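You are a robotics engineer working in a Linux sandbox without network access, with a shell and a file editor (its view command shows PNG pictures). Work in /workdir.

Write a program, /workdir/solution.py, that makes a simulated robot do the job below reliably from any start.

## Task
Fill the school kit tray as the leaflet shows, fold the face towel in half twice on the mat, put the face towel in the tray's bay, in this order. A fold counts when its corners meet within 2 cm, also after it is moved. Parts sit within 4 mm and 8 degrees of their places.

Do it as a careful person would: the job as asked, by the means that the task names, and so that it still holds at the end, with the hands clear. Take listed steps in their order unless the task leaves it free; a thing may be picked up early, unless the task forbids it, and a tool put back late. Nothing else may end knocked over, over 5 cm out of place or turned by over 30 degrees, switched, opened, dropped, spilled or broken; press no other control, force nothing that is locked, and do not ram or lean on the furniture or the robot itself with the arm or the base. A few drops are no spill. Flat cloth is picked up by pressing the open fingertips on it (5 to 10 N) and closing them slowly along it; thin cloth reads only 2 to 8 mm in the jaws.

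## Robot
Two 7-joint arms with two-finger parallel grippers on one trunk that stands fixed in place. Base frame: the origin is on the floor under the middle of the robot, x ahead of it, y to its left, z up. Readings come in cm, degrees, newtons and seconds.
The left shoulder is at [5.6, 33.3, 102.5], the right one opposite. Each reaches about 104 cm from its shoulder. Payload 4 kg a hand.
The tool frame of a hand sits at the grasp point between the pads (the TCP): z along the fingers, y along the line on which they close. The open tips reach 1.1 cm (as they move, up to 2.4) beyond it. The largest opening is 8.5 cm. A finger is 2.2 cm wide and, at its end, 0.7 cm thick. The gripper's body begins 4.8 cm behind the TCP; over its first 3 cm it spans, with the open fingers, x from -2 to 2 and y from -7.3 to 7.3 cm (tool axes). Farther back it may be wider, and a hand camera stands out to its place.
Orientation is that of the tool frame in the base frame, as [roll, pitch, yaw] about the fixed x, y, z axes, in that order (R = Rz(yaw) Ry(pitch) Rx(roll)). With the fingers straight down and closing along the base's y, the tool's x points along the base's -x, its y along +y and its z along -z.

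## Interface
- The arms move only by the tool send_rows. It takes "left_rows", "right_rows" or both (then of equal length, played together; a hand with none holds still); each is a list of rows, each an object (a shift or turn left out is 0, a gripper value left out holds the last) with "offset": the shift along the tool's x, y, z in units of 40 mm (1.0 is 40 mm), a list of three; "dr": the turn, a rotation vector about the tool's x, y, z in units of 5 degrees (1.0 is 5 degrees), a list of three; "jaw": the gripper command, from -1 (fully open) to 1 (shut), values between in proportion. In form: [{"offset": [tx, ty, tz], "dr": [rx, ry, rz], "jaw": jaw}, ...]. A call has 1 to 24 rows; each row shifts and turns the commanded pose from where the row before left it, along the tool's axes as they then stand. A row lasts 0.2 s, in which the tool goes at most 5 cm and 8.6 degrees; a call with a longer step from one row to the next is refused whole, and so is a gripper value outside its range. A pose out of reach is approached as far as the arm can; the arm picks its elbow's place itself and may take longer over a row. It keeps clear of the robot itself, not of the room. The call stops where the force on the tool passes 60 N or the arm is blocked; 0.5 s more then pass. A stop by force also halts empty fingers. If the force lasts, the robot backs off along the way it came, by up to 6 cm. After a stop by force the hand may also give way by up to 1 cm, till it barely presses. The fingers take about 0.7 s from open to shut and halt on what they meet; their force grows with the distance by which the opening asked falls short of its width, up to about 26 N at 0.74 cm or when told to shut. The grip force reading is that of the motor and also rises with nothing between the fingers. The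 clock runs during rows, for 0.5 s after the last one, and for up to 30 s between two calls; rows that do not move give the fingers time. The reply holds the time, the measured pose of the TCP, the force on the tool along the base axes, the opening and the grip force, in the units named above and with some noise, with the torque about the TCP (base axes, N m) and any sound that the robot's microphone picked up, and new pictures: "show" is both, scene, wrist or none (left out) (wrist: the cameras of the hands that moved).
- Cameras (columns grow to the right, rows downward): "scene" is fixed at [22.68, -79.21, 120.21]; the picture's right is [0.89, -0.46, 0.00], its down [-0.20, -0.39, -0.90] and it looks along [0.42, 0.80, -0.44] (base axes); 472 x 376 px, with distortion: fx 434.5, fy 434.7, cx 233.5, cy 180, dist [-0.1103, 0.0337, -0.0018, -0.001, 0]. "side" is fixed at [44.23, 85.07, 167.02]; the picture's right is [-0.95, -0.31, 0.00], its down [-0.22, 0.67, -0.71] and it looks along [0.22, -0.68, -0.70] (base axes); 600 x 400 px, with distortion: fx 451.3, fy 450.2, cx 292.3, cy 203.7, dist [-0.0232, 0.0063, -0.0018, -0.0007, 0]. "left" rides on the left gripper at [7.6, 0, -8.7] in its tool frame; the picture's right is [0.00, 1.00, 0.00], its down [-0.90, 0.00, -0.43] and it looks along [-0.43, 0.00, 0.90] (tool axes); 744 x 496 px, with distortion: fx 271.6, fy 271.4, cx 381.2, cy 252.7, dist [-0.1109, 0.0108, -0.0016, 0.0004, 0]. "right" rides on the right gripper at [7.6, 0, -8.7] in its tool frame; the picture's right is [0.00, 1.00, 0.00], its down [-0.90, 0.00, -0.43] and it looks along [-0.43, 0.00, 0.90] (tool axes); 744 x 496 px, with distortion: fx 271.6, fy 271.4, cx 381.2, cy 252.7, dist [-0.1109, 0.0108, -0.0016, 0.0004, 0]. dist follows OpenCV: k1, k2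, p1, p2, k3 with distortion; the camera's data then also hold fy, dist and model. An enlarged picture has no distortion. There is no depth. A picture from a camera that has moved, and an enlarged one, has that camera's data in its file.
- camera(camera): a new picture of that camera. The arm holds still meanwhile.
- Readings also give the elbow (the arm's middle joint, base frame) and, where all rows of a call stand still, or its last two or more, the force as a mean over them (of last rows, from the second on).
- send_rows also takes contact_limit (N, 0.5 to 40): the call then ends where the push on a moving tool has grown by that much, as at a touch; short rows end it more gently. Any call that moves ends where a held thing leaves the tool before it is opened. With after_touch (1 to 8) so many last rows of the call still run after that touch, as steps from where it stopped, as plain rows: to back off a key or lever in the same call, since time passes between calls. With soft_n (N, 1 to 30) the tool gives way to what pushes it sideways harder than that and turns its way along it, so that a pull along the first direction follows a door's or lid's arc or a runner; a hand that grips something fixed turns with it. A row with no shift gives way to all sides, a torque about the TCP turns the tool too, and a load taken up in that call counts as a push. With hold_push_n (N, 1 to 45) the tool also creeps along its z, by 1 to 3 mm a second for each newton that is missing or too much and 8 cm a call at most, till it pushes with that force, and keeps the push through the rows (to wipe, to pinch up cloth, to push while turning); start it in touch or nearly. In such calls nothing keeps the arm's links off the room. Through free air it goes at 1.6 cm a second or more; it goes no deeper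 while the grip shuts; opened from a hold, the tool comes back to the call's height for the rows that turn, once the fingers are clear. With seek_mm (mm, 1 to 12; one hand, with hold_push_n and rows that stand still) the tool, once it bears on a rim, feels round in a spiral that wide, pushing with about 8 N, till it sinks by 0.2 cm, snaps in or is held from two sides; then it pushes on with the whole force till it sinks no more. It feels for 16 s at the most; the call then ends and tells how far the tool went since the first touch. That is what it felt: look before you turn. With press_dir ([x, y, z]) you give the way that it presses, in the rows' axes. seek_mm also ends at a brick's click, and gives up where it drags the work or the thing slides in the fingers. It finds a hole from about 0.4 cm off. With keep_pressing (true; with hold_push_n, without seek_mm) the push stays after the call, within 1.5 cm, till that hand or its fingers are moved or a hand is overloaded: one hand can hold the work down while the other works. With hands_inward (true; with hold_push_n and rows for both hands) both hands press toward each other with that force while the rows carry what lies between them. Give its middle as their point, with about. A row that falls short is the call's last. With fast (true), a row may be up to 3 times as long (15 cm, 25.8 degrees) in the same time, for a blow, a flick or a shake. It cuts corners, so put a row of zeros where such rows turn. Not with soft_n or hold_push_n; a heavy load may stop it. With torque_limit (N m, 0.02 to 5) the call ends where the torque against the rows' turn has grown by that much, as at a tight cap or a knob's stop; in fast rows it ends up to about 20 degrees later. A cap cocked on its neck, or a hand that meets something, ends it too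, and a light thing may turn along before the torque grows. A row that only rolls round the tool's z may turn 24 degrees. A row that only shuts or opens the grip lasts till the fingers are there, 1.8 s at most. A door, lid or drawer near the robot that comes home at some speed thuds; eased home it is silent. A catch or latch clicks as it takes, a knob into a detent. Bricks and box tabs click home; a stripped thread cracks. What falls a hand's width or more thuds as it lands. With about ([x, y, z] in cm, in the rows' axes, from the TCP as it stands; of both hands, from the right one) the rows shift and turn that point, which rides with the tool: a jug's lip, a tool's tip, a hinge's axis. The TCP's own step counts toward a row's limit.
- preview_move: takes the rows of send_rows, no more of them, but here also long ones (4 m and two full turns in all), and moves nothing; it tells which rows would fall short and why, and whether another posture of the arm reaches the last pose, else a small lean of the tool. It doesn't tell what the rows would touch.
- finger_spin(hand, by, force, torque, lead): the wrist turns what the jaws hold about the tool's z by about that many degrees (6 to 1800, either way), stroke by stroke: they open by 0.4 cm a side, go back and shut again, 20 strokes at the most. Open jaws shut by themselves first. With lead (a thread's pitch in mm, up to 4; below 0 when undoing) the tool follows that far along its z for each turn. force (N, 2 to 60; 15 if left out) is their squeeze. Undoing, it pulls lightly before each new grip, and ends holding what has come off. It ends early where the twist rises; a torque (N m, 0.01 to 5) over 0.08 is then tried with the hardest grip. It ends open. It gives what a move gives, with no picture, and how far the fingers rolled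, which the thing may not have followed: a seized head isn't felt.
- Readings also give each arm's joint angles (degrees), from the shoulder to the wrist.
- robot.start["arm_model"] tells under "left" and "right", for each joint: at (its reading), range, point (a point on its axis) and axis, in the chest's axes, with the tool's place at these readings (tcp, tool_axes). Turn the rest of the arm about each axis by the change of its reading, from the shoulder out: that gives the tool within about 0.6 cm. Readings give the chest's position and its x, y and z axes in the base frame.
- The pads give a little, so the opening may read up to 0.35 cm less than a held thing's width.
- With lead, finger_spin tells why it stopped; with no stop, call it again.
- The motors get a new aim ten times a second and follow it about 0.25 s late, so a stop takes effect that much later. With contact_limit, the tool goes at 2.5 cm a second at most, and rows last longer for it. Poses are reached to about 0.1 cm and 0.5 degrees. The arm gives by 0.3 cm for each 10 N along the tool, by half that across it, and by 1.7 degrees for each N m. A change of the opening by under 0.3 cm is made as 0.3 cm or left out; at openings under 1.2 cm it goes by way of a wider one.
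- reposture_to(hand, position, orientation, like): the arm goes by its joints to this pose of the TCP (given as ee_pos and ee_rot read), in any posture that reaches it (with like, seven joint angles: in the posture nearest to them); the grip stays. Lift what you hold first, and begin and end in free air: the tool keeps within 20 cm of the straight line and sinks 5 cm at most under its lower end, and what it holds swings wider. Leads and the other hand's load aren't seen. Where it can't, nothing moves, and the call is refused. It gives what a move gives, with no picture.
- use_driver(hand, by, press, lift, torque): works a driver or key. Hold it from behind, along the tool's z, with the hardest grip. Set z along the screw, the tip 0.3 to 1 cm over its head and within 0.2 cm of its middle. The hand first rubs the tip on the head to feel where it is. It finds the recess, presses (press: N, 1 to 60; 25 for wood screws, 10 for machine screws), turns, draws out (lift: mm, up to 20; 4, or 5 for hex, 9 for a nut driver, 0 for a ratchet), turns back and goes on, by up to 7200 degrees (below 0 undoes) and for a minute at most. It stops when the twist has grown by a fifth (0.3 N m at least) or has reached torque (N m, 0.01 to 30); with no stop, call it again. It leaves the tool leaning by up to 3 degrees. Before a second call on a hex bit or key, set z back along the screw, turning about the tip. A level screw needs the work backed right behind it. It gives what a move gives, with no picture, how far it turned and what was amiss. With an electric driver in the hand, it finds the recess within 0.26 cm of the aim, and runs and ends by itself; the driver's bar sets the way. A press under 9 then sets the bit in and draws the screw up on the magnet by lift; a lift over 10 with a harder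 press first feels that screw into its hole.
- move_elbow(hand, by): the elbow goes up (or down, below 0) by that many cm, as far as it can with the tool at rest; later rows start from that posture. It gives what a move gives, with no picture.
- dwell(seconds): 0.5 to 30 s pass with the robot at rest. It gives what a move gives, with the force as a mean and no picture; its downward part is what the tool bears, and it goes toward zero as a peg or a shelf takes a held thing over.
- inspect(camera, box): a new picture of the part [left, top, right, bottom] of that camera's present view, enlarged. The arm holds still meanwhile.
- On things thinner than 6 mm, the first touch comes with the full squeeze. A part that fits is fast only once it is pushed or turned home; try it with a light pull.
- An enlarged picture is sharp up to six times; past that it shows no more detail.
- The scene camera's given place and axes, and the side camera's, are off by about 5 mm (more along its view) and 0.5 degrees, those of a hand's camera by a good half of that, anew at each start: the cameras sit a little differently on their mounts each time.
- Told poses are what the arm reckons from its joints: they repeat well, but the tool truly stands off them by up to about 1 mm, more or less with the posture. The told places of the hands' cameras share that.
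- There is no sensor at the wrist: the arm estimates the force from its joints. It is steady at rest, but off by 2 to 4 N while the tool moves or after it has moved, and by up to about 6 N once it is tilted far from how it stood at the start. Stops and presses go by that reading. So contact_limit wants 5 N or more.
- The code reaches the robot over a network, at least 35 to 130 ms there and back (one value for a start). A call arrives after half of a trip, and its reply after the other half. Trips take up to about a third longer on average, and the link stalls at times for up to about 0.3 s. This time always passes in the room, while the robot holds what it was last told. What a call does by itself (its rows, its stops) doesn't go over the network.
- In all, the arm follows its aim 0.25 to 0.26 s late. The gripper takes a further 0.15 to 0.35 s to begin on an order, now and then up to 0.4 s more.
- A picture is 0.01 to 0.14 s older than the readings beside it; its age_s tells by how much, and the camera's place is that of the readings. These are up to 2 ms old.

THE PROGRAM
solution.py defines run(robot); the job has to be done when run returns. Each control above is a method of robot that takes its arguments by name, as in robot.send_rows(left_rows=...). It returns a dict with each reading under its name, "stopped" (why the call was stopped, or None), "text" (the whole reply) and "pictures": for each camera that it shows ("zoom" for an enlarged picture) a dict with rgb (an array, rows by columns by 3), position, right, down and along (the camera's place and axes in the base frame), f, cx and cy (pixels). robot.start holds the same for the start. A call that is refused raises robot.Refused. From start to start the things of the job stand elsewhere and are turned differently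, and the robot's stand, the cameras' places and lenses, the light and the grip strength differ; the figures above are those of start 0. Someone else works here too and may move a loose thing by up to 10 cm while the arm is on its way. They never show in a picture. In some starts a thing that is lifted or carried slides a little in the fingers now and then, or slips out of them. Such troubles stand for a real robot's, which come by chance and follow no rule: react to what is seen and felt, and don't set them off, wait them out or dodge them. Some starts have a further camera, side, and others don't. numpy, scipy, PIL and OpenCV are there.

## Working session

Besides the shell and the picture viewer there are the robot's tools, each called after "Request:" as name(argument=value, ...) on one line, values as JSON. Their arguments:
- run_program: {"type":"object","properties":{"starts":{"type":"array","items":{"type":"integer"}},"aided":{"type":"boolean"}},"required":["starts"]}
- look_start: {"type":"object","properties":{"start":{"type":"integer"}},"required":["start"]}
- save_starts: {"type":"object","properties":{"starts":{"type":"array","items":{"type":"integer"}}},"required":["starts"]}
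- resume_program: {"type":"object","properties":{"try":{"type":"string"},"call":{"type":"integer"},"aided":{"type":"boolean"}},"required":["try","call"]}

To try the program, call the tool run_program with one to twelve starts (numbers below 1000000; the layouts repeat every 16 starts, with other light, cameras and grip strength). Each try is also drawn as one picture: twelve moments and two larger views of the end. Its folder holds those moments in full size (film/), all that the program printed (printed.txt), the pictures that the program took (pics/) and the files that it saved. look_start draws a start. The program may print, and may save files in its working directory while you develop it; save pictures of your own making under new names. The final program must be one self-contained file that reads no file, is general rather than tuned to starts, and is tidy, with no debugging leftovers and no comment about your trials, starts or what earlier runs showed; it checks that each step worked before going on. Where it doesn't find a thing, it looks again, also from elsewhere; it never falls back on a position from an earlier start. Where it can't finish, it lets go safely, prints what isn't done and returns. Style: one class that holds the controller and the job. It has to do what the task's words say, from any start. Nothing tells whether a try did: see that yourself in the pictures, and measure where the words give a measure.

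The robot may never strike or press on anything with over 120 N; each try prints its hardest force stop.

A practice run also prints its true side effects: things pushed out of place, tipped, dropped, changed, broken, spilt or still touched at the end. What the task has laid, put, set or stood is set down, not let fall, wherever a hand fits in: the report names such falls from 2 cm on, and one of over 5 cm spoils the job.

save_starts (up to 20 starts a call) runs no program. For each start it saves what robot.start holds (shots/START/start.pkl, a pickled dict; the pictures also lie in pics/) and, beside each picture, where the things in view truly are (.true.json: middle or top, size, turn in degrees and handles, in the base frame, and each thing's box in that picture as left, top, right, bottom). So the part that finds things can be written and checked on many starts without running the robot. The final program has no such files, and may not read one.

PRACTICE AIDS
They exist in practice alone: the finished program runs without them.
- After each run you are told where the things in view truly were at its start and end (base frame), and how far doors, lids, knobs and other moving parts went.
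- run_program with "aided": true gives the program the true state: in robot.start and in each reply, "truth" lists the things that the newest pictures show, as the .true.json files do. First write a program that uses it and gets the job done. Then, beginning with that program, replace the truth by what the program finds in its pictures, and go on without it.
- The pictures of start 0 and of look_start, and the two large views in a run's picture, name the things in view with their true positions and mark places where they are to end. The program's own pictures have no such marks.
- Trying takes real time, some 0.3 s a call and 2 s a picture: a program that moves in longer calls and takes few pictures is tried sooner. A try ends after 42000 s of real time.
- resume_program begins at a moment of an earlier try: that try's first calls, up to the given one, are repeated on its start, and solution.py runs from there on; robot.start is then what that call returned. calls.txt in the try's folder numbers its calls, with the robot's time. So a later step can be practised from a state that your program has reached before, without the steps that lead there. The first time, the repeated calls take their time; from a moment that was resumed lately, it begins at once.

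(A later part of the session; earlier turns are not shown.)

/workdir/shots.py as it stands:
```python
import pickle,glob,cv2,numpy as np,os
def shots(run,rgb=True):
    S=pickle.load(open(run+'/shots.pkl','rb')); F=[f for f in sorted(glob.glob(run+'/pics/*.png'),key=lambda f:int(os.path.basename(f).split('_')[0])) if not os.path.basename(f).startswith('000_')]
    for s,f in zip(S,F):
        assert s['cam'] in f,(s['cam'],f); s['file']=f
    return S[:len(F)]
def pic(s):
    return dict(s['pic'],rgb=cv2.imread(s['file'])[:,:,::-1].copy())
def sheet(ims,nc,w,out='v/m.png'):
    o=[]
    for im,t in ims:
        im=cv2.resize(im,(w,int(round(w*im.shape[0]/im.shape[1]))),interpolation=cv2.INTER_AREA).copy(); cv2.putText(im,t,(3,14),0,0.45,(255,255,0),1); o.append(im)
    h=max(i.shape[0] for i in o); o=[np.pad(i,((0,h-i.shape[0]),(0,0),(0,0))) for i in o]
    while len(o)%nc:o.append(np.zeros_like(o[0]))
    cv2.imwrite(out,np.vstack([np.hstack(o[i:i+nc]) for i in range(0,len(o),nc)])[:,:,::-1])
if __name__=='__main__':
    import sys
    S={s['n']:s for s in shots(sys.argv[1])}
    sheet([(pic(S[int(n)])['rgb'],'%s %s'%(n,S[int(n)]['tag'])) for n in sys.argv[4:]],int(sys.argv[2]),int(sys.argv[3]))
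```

```bash
cd /workdir; cat src/b_move.py; cat runs/056_start354/printed.txt; sed -n '235,430p' runs/056_start354/calls.txt | cut -c1-150
```

```text
class KitPacker:
    """The controller of both arms, and the job."""

    def __init__(self, robot):
        self.robot = robot
        self.state = dict(robot.start)
        self.aim = {hand: self.pose(hand) for hand in HANDS}
        self.mount = {hand: self.pose(hand).inverse() @ camera_pose(robot.start['pictures'][hand]) for hand in HANDS}
        self.gains = dict.fromkeys(HANDS, 1.)
        self.bench = self.tray = self.stand = self.folded = None
        self.places, self.seated, self.held, self.astray, self.on_cloth = {}, [], {}, {}, []
        self.shunned = []  # (hand, pose) that an arm has failed to take
        self.scoops = itertools.cycle(SCOOPS)

    # ------------------------------------------------------------------ moving

    def call(self, control, **arguments):
        reply = getattr(self.robot, control)(**arguments)
        self.state.update(reply)
        for hand in HANDS:
            if hand + '_rows' in arguments or arguments.get('hand') == hand:
                self.aim[hand] = self.pose(hand)
        if 'left the tool' in (reply.get('stopped') or ''):
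            raise Slipped('something slipped out of the fingers')
        return reply

    def pose(self, hand):
        return Pose(np.array(self.state[hand + '_ee_pos'], float),
                    Rotation.from_euler('xyz', self.state[hand + '_ee_rot'], degrees=True).as_matrix())

    def width(self, hand):
        return self.state[hand + '_grip_width']

    @staticmethod
    def line(hand, start, end, step=4.6, turning=7.5):
        """Poses from start to end, a row apart; the tool rolls the way that keeps its last joint in range."""
        axis = np.cross(start.R[:, 2], end.R[:, 2])
        swing = np.degrees(np.arctan2(norm(axis), start.R[:, 2] @ end.R[:, 2]))
        wanted = roll(hand, end) - roll(hand, start)
        twist = wanted + wrap(heading(end.R[:, 0] @ turn(unit(axis), swing) @ start.R) - wanted)
        count = int(max(norm(end.p - start.p) / step, np.hypot(swing, twist) / turning)) + 1
        return [Pose(start.p + t * (end.p - start.p), turn(unit(axis), swing * t) @ start.R @ rz(twist * t))
                for t in np.arange(1, count + 1) / count]

    def rows(self, hand, path):
        rows, last = [], self.aim[hand]
        for pose in path:
            change = last.inverse() @ pose
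            vector = Rotation.from_matrix(change.R).as_rotvec(degrees=True)
            count = int(max(norm(change.p) / 4.95, norm(vector) / 8.5)) + 1
            for i in range(count):
                offset = Rotation.from_rotvec(-vector * i / count, degrees=True).apply(change.p / count)
                rows.append({'offset': (offset / 4).tolist(), 'dr': (vector / count / 5).tolist()})
            last = pose
        return rows

    def follow(self, paths, width=None, **options):
        """Plays paths of one or both hands together, with one opening or one for each row; tells whether they ran to their end."""
        rows = {hand: self.rows(hand, path) for hand, path in paths.items()}
        count = max(map(len, rows.values()))
        for some in rows.values():
            some += [{} for _ in range(count - len(some))]
            for row, opening in zip(some, () if width is None else np.atleast_1d(width)):
                row['jaw'] = jaw(opening)
        for i in range(0, count, 24):
            reply = self.call('send_rows', **{hand + '_rows': some[i:i + 24] for hand, some in rows.items()}, **options)
            if reply['stopped'] or 'out of reach' in reply['text']:
                return False
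        for hand, path in paths.items():  # friction stops the arm a little short of its aim
            self.aim[hand] = self.pose(hand).shifted(.6 * np.clip(path[-1].p - self.pose(hand).p, -.15, .15))
        return True

    def move(self, goals, step=4.6, **options):
        return self.follow({hand: self.line(hand, self.pose(hand), goal, step) for hand, goal in goals.items()}, **options)

    def sweep(self, hand, poses, step, **options):
        """Moves a hand straight from pose to pose."""
        path = [self.pose(hand)]
        for pose in poses:
            path += self.line(hand, path[-1], pose, step, 5.)
        if not self.follow({hand: path[1:]}, **options):
            raise Failed('the %s arm is held up' % hand)

    def rise(self, hand, by, step=1.2):
        self.move({hand: self.pose(hand).shifted(by * UP)}, step)

    def grip(self, hand, width):
        self.call('send_rows', **{hand + '_rows': [{'jaw': jaw(width)}]})

    def bulk(self, hand, spacing):
        """Points of a hand and what it holds, in the tool frame."""
        points = hand_points(self.width(hand), 2 * spacing)
        if hand not in self.held:
            return points
        part, grip = self.held[hand]
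        return np.vstack([points, grip.tool.local(part_points(part, spacing))])

    def raised(self, hand, pose, level):
        return pose.shifted(max(0., level - pose.apply(self.bulk(hand, 50.))[:, 2].min()) * UP)

    def within_reach(self, hand, pose):
        """Leans a pose about its lowest point till the arm reaches it with a bent wrist; near the shoulder it rises."""
        bulk = self.bulk(hand, 50.)
        for _ in range(60):
            offset = wrist_offset(hand, pose)
            too_far = norm(offset) > 72.6
            if norm(offset) < 27:
                pose = pose.shifted(.5 * UP)
                continue
            if not too_far and wrist_angles(hand, pose)[0] >= LEAST_BEND:
                break
            pivot = min(pose.apply(bulk), key=lambda point: point[2])
            lean = turn(unit(np.cross(offset, offset + SHOULDER[hand] - pivot)) if too_far else flat(np.cross(UP, offset)), 1.)
            pose = Pose(pivot + lean @ (pose.p - pivot), lean @ pose.R)
        return pose

    def lifts(self, hand, path):
        """How far each pose of a path has to rise: an empty hand passes over everything, a load as low as is safe."""
        if hand not in self.held:
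            bulk = self.bulk(hand, 50.)
            return np.array([max(0., CLEAR - pose.apply(bulk)[:, 2].min()) for pose in path])
        tops = np.vstack([points for points, _ in self.obstacles(self.tray, self.places, None)[1:]])
        tree, bulk, lifts = spatial.cKDTree(tops[:, :2]), self.bulk(hand, 1.5), []
        for pose in path:
            points = pose.apply(bulk)
            margin = min(4., 1.3 + .2 * min(norm((pose.p - end.p)[:2]) for end in (path[0], path[-1])))
            pairs = spatial.cKDTree(points[:, :2]).sparse_distance_matrix(tree, margin, output_type='ndarray')
            lifts.append(np.r_[0, TABLE + 3.5 - points[:, 2], tops[pairs['j'], 2] + 2 - points[pairs['i'], 2]].max())
        return ndimage.maximum_filter1d(lifts, 5)

    def route(self, hand, goal):
        """A path straight up, across above what is on the bench, and straight down to the goal."""
        start = self.pose(hand)
        level = [start] + self.line(hand, start, goal, 1.5 if hand in self.held else 2.3, 3.75)
        for i in range(1, len(level) - 1):
            inward = wrist_angles(hand, level[i])[0]
            lean = np.clip(20 - inward, 0, 3 * min(i, len(level) - 1 - i))
            level[i] = Pose(level[i].p, turn(flat(np.cross(UP, wrist_offset(hand, level[i]))), lean) @ level[i].R)
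        across = [pose.shifted(lift * UP) for pose, lift in zip(level, self.lifts(hand, level))]
        path = self.line(hand, start, across[0], 3.) + across[::2] + across[-1:] * 2 + self.line(hand, across[-1], goal, 3.)
        return [self.within_reach(hand, pose) for pose in path[:-1]] + [goal]

    def travel(self, hand, goal, width=None):
        """Takes a hand to a pose over the top of everything, in another posture of the arm if need be."""
        swivel, shoulder, _, _, _, wrist, _ = self.state[hand + '_joint angles']
        if hand not in self.held and (wrist < -LEAST_BEND or shoulder < -8 and abs(swivel) > 80):
            self.unwind(hand)
        if not self.follow({hand: self.route(hand, goal)}, width=width):
            self.unwind(hand)
            if not self.follow({hand: self.route(hand, goal)}, width=width):
                self.shunned.append((hand, goal))
                raise Failed('the %s arm cannot get there' % hand)

    def unwind(self, hand):
        """Draws a hand back, high over the bench, and gives the arm its plain posture: elbow up, wrist unwound."""
        self.move({hand: self.within_reach(hand, self.raised(hand, self.pose(hand), CLEAR + 6))})
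        here, azimuth = self.pose(hand), 5 * SIDE[hand]
        spot = at(SHOULDER[hand] + 40 * rz(azimuth)[:, 0], CLEAR + 16)
        self.move({hand: Pose(spot, tool(azimuth + roll(hand, here) * -.8))})
        self.elbow_up(hand, 2)
        for lean in (0, 45):
            with contextlib.suppress(self.robot.Refused):
                orientation = Rotation.from_matrix(tool(azimuth, lean)).as_euler('xyz', degrees=True)
                return self.call('reposture_to', hand=hand, position=spot.tolist(), orientation=orientation.tolist(),
                                 like=[-5., 10., 0., 100., 0., 65. - lean, 0.])
            here = self.pose(hand)
            wrist = here.p - WRIST * here.R[:, 2]
            swing = np.cross(here.R[:, 2], unit(wrist - self.state[hand + '_elbow']))
            R = turn(unit(swing), np.degrees(np.arcsin(norm(swing)))) @ here.R
            self.move({hand: Pose(spot, R)})

    def elbow_up(self, hand, least=5):
        gain = joints(hand, self.pose(hand))[1, 2] - self.state[hand + '_elbow'][2]
        if gain > least:
            with contextlib.suppress(self.robot.Refused):
                self.call('move_elbow', hand=hand, by=float(gain - .5))

    def park(self, hand):
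        rest = Pose(np.array([43, 52 * SIDE[hand], 100.]), tool(0, 10))
        if norm(self.pose(hand).p - rest.p) > 2:
            self.travel(hand, rest)
            self.elbow_up(hand)
Done: the tray is filled, and the towel lies folded in its bay.
235 390.5 s send_rows
236 391.9 s send_rows
237 392.8 s send_rows
238 393.9 s dwell
239 394.1 s inspect
240 395.2 s dwell
241 395.3 s inspect
242 400.8 s send_rows
243 404.8 s send_rows
244 405.9 s dwell
245 406.1 s camera
246 407.2 s dwell
247 407.4 s inspect
248 408.3 s send_rows
249 409.1 s send_rows
250 411.4 s send_rows
251 413.1 s send_rows
252 414.9 s send_rows
253 420.3 s send_rows
254 421.5 s send_rows
255 425.6 s send_rows
256 426.7 s dwell
257 426.8 s inspect
258 428.0 s dwell
259 428.1 s inspect
260 429.3 s send_rows
261 430.5 s send_rows
262 432.4 s send_rows
263 433.5 s dwell
264 433.6 s inspect
265 434.8 s dwell
266 434.9 s inspect
267 436.9 s send_rows
268 438.4 s send_rows
269 439.6 s send_rows
270 440.6 s send_rows
271 441.7 s dwell
272 441.9 s inspect
273 443.0 s dwell
274 443.2 s inspect
275 448.4 s send_rows
276 454.0 s send_rows
277 455.6 s send_rows
278 456.7 s dwell
279 456.9 s camera
280 458.0 s dwell
281 458.2 s inspect
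282 459.2 s send_rows
283 460.1 s send_rows
284 462.3 s send_rows
285 464.1 s send_rows
286 465.1 s send_rows
287 470.8 s send_rows
288 473.2 s send_rows
289 477.2 s send_rows
290 478.3 s dwell
291 478.4 s inspect
292 479.6 s dwell
293 479.7 s inspect
294 481.2 s send_rows
295 482.3 s send_rows
296 484.1 s send_rows
297 485.3 s dwell
298 485.4 s inspect
299 486.6 s dwell
300 486.7 s inspect
301 488.6 s send_rows
302 490.2 s send_rows
303 492.2 s send_rows
304 493.1 s send_rows
305 494.2 s dwell
306 494.3 s inspect
307 495.5 s dwell
308 495.6 s inspect
309 500.4 s send_rows
310 503.4 s send_rows
311 504.6 s dwell
312 504.7 s inspect
313 506.0 s dwell
314 506.1 s inspect
315 510.7 s send_rows
316 514.7 s send_rows
317 515.9 s dwell
318 516.0 s inspect
319 519.0 s send_rows
320 521.0 s send_rows
321 522.4 s send_rows
322 527.9 s send_rows
323 533.1 s send_rows
324 534.3 s send_rows
325 537.6 s send_rows
326 538.7 s dwell
327 538.8 s inspect
328 543.3 s send_rows
329 544.4 s dwell
330 544.5 s camera
331 548.5 s send_rows
332 549.9 s move_elbow
333 556.1 s send_rows
334 557.2 s dwell
335 557.4 s camera
336 558.6 s dwell
337 558.7 s camera
338 559.8 s send_rows
339 560.8 s send_rows
340 568.8 s send_rows
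341 570.6 s send_rows
342 573.4 s send_rows
343 574.5 s dwell
344 574.6 s camera
345 575.9 s dwell
346 576.0 s camera
347 578.7 s send_rows
348 580.0 s send_rows
349 581.4 s send_rows
350 583.2 s send_rows
351 588.4 s send_rows
352 591.9 s send_rows
353 593.0 s dwell
354 593.2 s camera
355 599.0 s send_rows
356 600.1 s dwell
357 600.2 s camera
358 602.5 s send_rows
359 603.6 s dwell
360 603.7 s camera
361 604.9 s send_rows
362 605.7 s send_rows
363 609.1 s send_rows
364 610.3 s send_rows
365 613.7 s send_rows
366 614.8 s dwell
367 615.0 s camera
368 618.3 s send_rows
369 619.1 s send_rows
370 620.6 s send_rows
371 622.1 s send_rows
372 627.0 s send_rows
373 628.1 s dwell
374 628.3 s camera
375 633.8 s send_rows
376 635.0 s dwell
377 635.1 s camera
378 637.4 s send_rows
379 638.5 s dwell
380 638.6 s camera
381 640.5 s send_rows
382 641.5 s send_rows
383 644.9 s send_rows
384 646.1 s send_rows
385 648.9 s send_rows
386 650.1 s dwell
387 650.2 s camera
388 651.4 s dwell
389 651.5 s camera
390 653.8 s send_rows
391 655.2 s send_rows
392 656.6 s send_rows
393 661.5 s send_rows
394 662.7 s dwell
395 662.8 s camera
396 665.7 s send_rows
397 666.8 s dwell
398 667.0 s inspect
399 670.1 s send_rows
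400 671.2 s dwell
401 671.3 s camera
402 677.8 s send_rows
403 678.8 s send_rows
404 682.3 s send_rows
405 687.1 s send_rows
406 688.4 s send_rows
407 689.6 s send_rows
408 692.8 s send_rows
409 694.0 s dwell
410 694.1 s camera
411 699.0 s send_rows
412 703.5 s send_rows
413 706.7 s send_rows
414 708.1 s send_rows
415 713.7 s send_rows
416 716.3 s send_rows
417 721.7 s send_rows
418 722.8 s send_rows
419 724.3 s send_rows
420 726.5 s send_rows
421 731.0 s send_rows
422 736.0 s send_rows
423 737.1 s dwell
424 737.3 s camera
425 741.6 s send_rows
```

```bash
cd /workdir; ls runs/056_start354/pics | grep png | tail -32 | tr '\n' ' '; cat pp.py; cat src/dev2.py; cat src/x0.py; cat mk.sh
```

```text
314_zoom.png 319_left.png 322_zoom.png 332_zoom.png 334_zoom.png 340_zoom.png 342_zoom.png 348_zoom.png 350_zoom.png 354_zoom.png 356_zoom.png 361_zoom.png 371_zoom.png 374_left.png 379_left.png 381_right.png 389_left.png 391_right.png 399_left.png 403_left.png 406_left.png 413_left.png 420_left.png 424_left.png 427_left.png 434_left.png 436_left.png 442_left.png 445_zoom.png 449_left.png 458_left.png 473_right.png import sys,glob,cv2
from shots import sheet
# pp.py ncols width rundir n n n ...
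d=sys.argv[3]; ims=[]
for n in sys.argv[4:]:
    f=glob.glob('%s/pics/%03d_*.png'%(d,int(n)))[0]; ims.append((cv2.imread(f)[:,:,::-1].copy(),f.split('/')[-1]))
sheet(ims,int(sys.argv[1]),int(sys.argv[2]))
    def tp(self, part):
        t = self.known.get(TRUE[part])
        return t and (np.array(t['centre']), t['tilt'], t['yaw'])
    def cmp(self, part, pose):
        t = self.tp(part)
        return '%s %s' % (part.name, txt(pose)) + (' | centre err %s true tilt %s yaw %s' % (pose.apply(part.size[2] / 2 * UP) - t[0], t[1], t[2]) if t else '')
    def step(self, name, *a):
        self.tag = name; log('==', name, *a, 'real %.0f' % (time.time() - self.t0))
    def set_tray(self, pose):
        super().set_tray(pose); b = self.known.get("tray's bay")
        log('   tray', txt(self.tray), *(('err', self.tray.apply(BAY)[:2] - b['top'][:2], '%.1f' % wrap(heading(self.tray.R[:, 0]) - b['yaw'] - 90, 180)) if b else ()))
    def calibrate(self, hand):
        self.step('calibrate'); old = self.mount[hand]; super().calibrate(hand); d = old.inverse() @ self.mount[hand]
        log('   mount', hand, d.p, Rotation.from_matrix(d.R).as_rotvec(degrees=True))
    def find_loose_parts(self):
        self.step('survey'); super().find_loose_parts()
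        for p in self.places: log('   found', self.cmp(p, self.places[p]))
    def examine(self, part, point):
        self.step('examine', part.name, point); r = super().examine(part, point)
        log('   examined', r and self.cmp(part, self.places[part])); return r
    def unwind(self, hand): self.step('unwind'); print('[unwind]', end=' '); super().unwind(hand)
    def locate(self, part, *a):
        r = super().locate(part, *a); log('   locate', part.name, '%.2f' % r[0], r[1] and txt(r[1])); return r
    def shift_tray(self, goal): self.step('shift'); super().shift_tray(goal)
    def take(self, part, leg): self.step('take ' + part.name); super().take(part, leg)
    def insert(self, hand, likeness): self.step('insert'); super().insert(hand, likeness)
    def pass_on(self, *a): self.step('pass'); super().pass_on(*a)
    def stand_down(self, *a): self.step('stand down'); super().stand_down(*a)
    def check_seat(self, part, hand):
        self.step('check seat')
        try: super().check_seat(part, hand)
        finally: log('RESULT', self.cmp(part, self.seat(part)))
    def measure_held(self, hand, at_tray):
        part, old = self.held[hand]; r = super().measure_held(hand, at_tray); new = self.held[hand][1]
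        d = old.tool.inverse() @ new.tool
        log('   HELD', self.cmp(part, self.pose(hand) @ new.tool.inverse()), 'change', d.p, Rotation.from_matrix(d.R).as_rotvec(degrees=True)); return r
    def recover(self, troubles):
        if troubles: self.step('recover', troubles[-1]); print('[%d: %s]' % (len(self.seated), troubles[-1]), end=' ')
        super().recover(troubles)
    def mark(self, tag, hand=None):
        if hand: self.tag = tag; self.call('camera', camera=hand)
        t = self.known.get('face towel')
        if not t: return
        C = np.array(t['own_corners']); sp = norm(C[:, None, :2] - C[None, :, :2]).max()
        log('TOWEL', tag, C.tolist(), t['top_z'], t['lies_open'], 'spread %.1f' % sp); self.marks[tag] = C; return sp
    marks = {}
    def peek(self, tag, point):
        pic = self.robot.start['pictures']['scene']; c = View(pic, camera_pose(pic), []).project(point); self.tag = tag
        c = np.clip(c, [62, 50], [409, 325])
        self.call('inspect', camera='scene', box=[int(x) for x in np.r_[c - [62, 50], c + [62, 50]]]); self.mark(tag)
    def pinch(self, spots, layers):
        try: super().pinch(spots, layers)
        finally: log('PINCH', [self.width(h) for h in spots]); self.peek('pinched%d' % layers, list(spots.values())[-1].p)
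    def release(self, width):
        self.peek('down%d' % len(self.on_cloth), self.pose(self.on_cloth[-1]).p); super().release(width)
    def check_layers(self, layers, share=1.):
        log('CLAMP' if layers == 4 else 'LAYERS', *[self.width(h) for h in self.on_cloth])
        if layers == 4: self.peek('clamped', self.pose(self.on_cloth[0]).p)
        super().check_layers(layers, share)
    def sweep(self, hand, poses, step, **k):
        if step == .5: self.peek('laid', self.pose(hand).p)
        if len(poses) == len(LAYING) - 1 and self.on_cloth:
            super().sweep(hand, poses[:2], step, **k); self.peek('hanging', self.pose(hand).p - 10 * UP); poses = poses[2:]
        super().sweep(hand, poses, step, **k)
    def see_towel(self, around, height, size, state):
        self.step('see towel'); r = super().see_towel(around, height, size, state); log('   cloth', txt(r[2]), np.ptp(r[2].local(r[1]), axis=0)[:2]); self.mark('seen%.1f' % height); return r
    def see_outline(self, *a): self.tag = 'corner'; return super().see_outline(*a)
    def see_corner(self, hand, frame, x, y, expected, height, tol):
        self.tag = 'corner'; r = super().see_corner(hand, frame, x, y, expected, height, tol); t = self.known.get('face towel')
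        if t:
            d = (r - np.array(t['own_corners'])) @ frame.R; log('   CORNER', hand, x, y, 'vs expected', (r - expected) @ frame.R, 'vs truth', *[(i, d[i, :2]) for i in range(4) if norm(d[i, :2]) < 4])
        return r
    def plan_stowing(self, edge):
        r = super().plan_stowing(edge); log('STOW', r[0], self.bench.local(r[1].p), r[2][2], heading(r[3].R[:, 0] @ self.tray.R)); return r
    def overhang(self, cloth, corner, spot):
        r = super().overhang(cloth, corner, spot); log('SLID', spot.local(r.p)); return r
    def put_towel_down(self):
        import sys, traceback
        if self.tag != 'end': log('TROUBLE', getattr(self, 'last', None)); print('[towel: %s]' % getattr(self, 'last', None), end=' ')
        super().put_towel_down()
    def right_notebook(self):
        if P.get('lean'):
            seat = self.seat(NOTEBOOK); holds = list(itertools.product(HANDS, self.grips(NOTEBOOK, False)))
            ends = self.best_ends(NOTEBOOK, holds, seat, self.obstacles(self.tray, self.places, NOTEBOOK), False)
            cost, (hand, grip) = cheapest((cost, holds[i]) for i, (cost, _) in ends.items()); self.park(OTHER[hand])
            self.travel(hand, self.hover(hand, seat @ grip.tool), width=3.3); self.move({hand: seat @ grip.tool}, contact_limit=8)
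            self.move({hand: (seat @ grip.tool).shifted(P['lean'] * 1.95 * seat.R[:, 0])}, .2); self.move({hand: seat @ grip.tool}, .4); self.rise(hand, 4)
        self.step('right notebook'); super().right_notebook()
    def clear_up(self): self.step('end'); super().clear_up()
    def check_bay(self):
        try: super().check_bay()
        finally:
            t = self.known.get('face towel'); log('INBAY', t and self.tray.local(t['centre']) - BAY); self.peek('final', self.tray.p)
def _noted(name):
    def f(self, *a):
        try: return getattr(KitPacker, name)(self, *a)
        except Failed as e:
            import traceback; self.last = e; log(traceback.format_exc()); raise
    setattr(Logged, name, f)
for _n in ('first_fold', 'second_fold', 'stow', 'put_in', 'fill_tray'): _noted(_n)
P = {}
_fit = fit
def fit(shape, pose, frame, spread, views, others):
    t = time.process_time(); r = _fit(shape, pose, frame, spread, views, others); d = frame.inverse() @ r[0] @ pose.inverse() @ frame
    if len(views) < 3 and spread[0] != .5: log('      fit support %.2f' % r[1], d.p, Rotation.from_matrix(d.R).as_rotvec(degrees=True), '%.1fs' % (time.process_time() - t))
    return r
def run(robot):
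    import traceback
    b = Logged(robot); log('P', P)
    try: b.work()
    except Exception as e:
        log(traceback.format_exc()); print('CRASH', repr(e))
#!/bin/bash
cd /workdir/src; cat a_head.py a_see.py b_move.py c_see.py d_plan.py e_parts.py $( [ -f f_towel.py ] && echo f_towel.py ) dev.py dev2.py "$@" > ../solution.py; python -m py_compile ../solution.py && wc -l ../solution.py
```

```bash
cd /workdir; python pp.py 3 600 runs/056_start354 399 403 406 413 420 424 427 434 436 442 449 458
```

```text
(no output)
```

View /workdir/v/m.png

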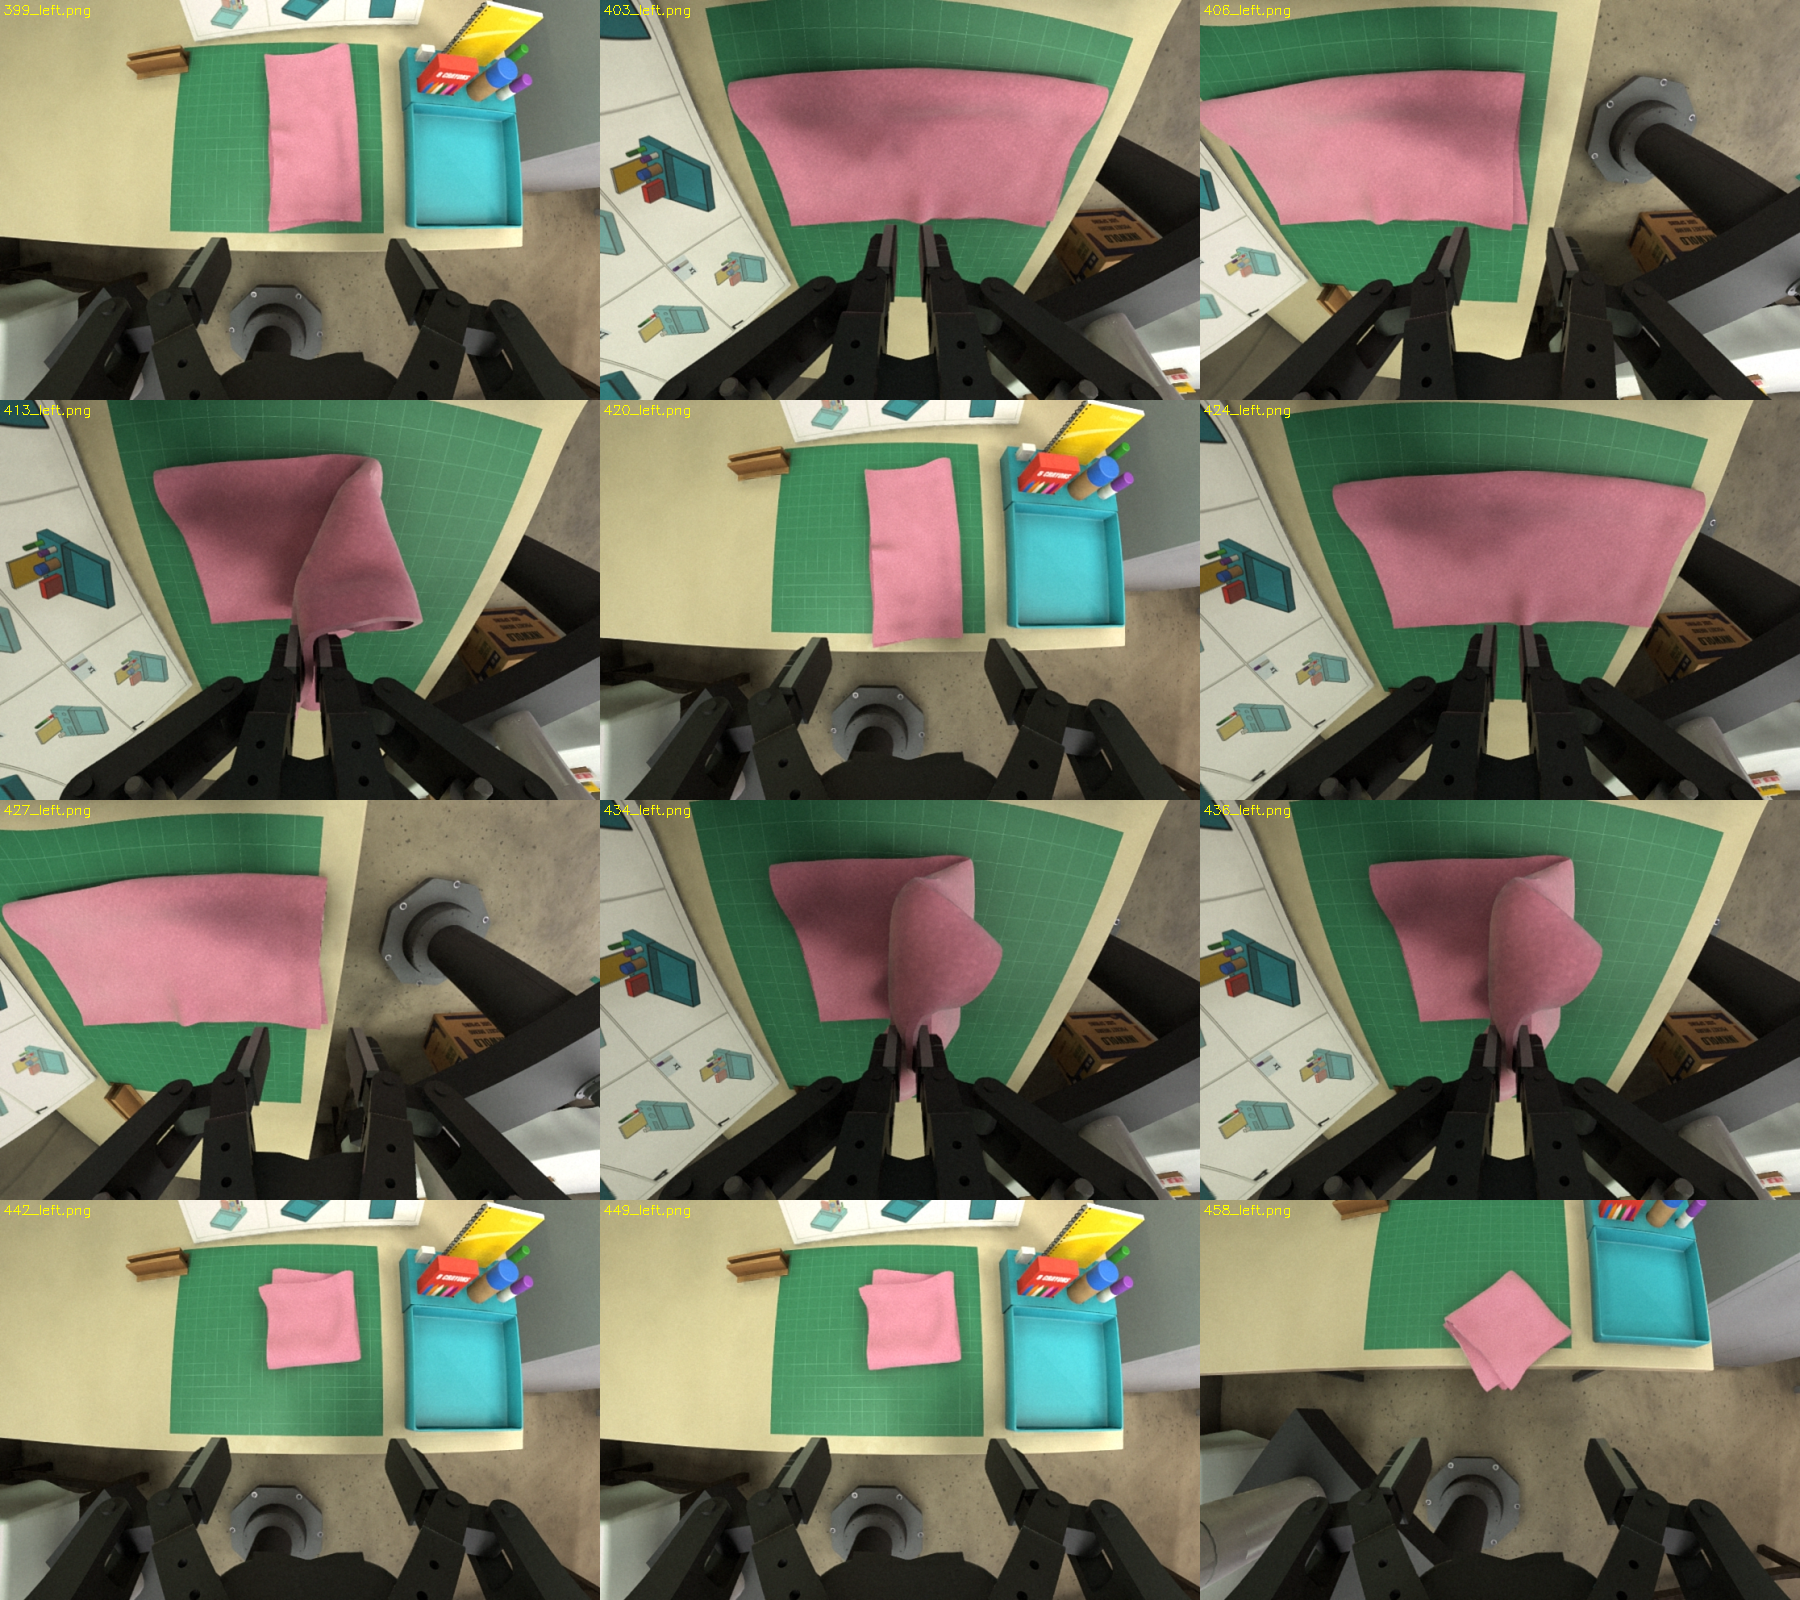

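```bash
cd /workdir; cat > pq.py <<'E'
import sys,glob,cv2,re
from shots import sheet
# pq.py ncols width runprefix k : the k-th last hand picture of each run
ims=[]
for d in sorted(glob.glob('runs/%s_start*'%sys.argv[3])):
    fs=[f for f in sorted(glob.glob(d+'/pics/*.png')) if 'zoom' not in f]
    for k in sys.argv[4:]:
        f=fs[-int(k)]; ims.append((cv2.imread(f)[:,:,::-1].copy(),d.split('start')[1]+' '+f.split('/')[-1]))
sheet(ims,int(sys.argv[1]),int(sys.argv[2]))
E
python pq.py 4 480 056 6 4
```

```text
(no output)
```

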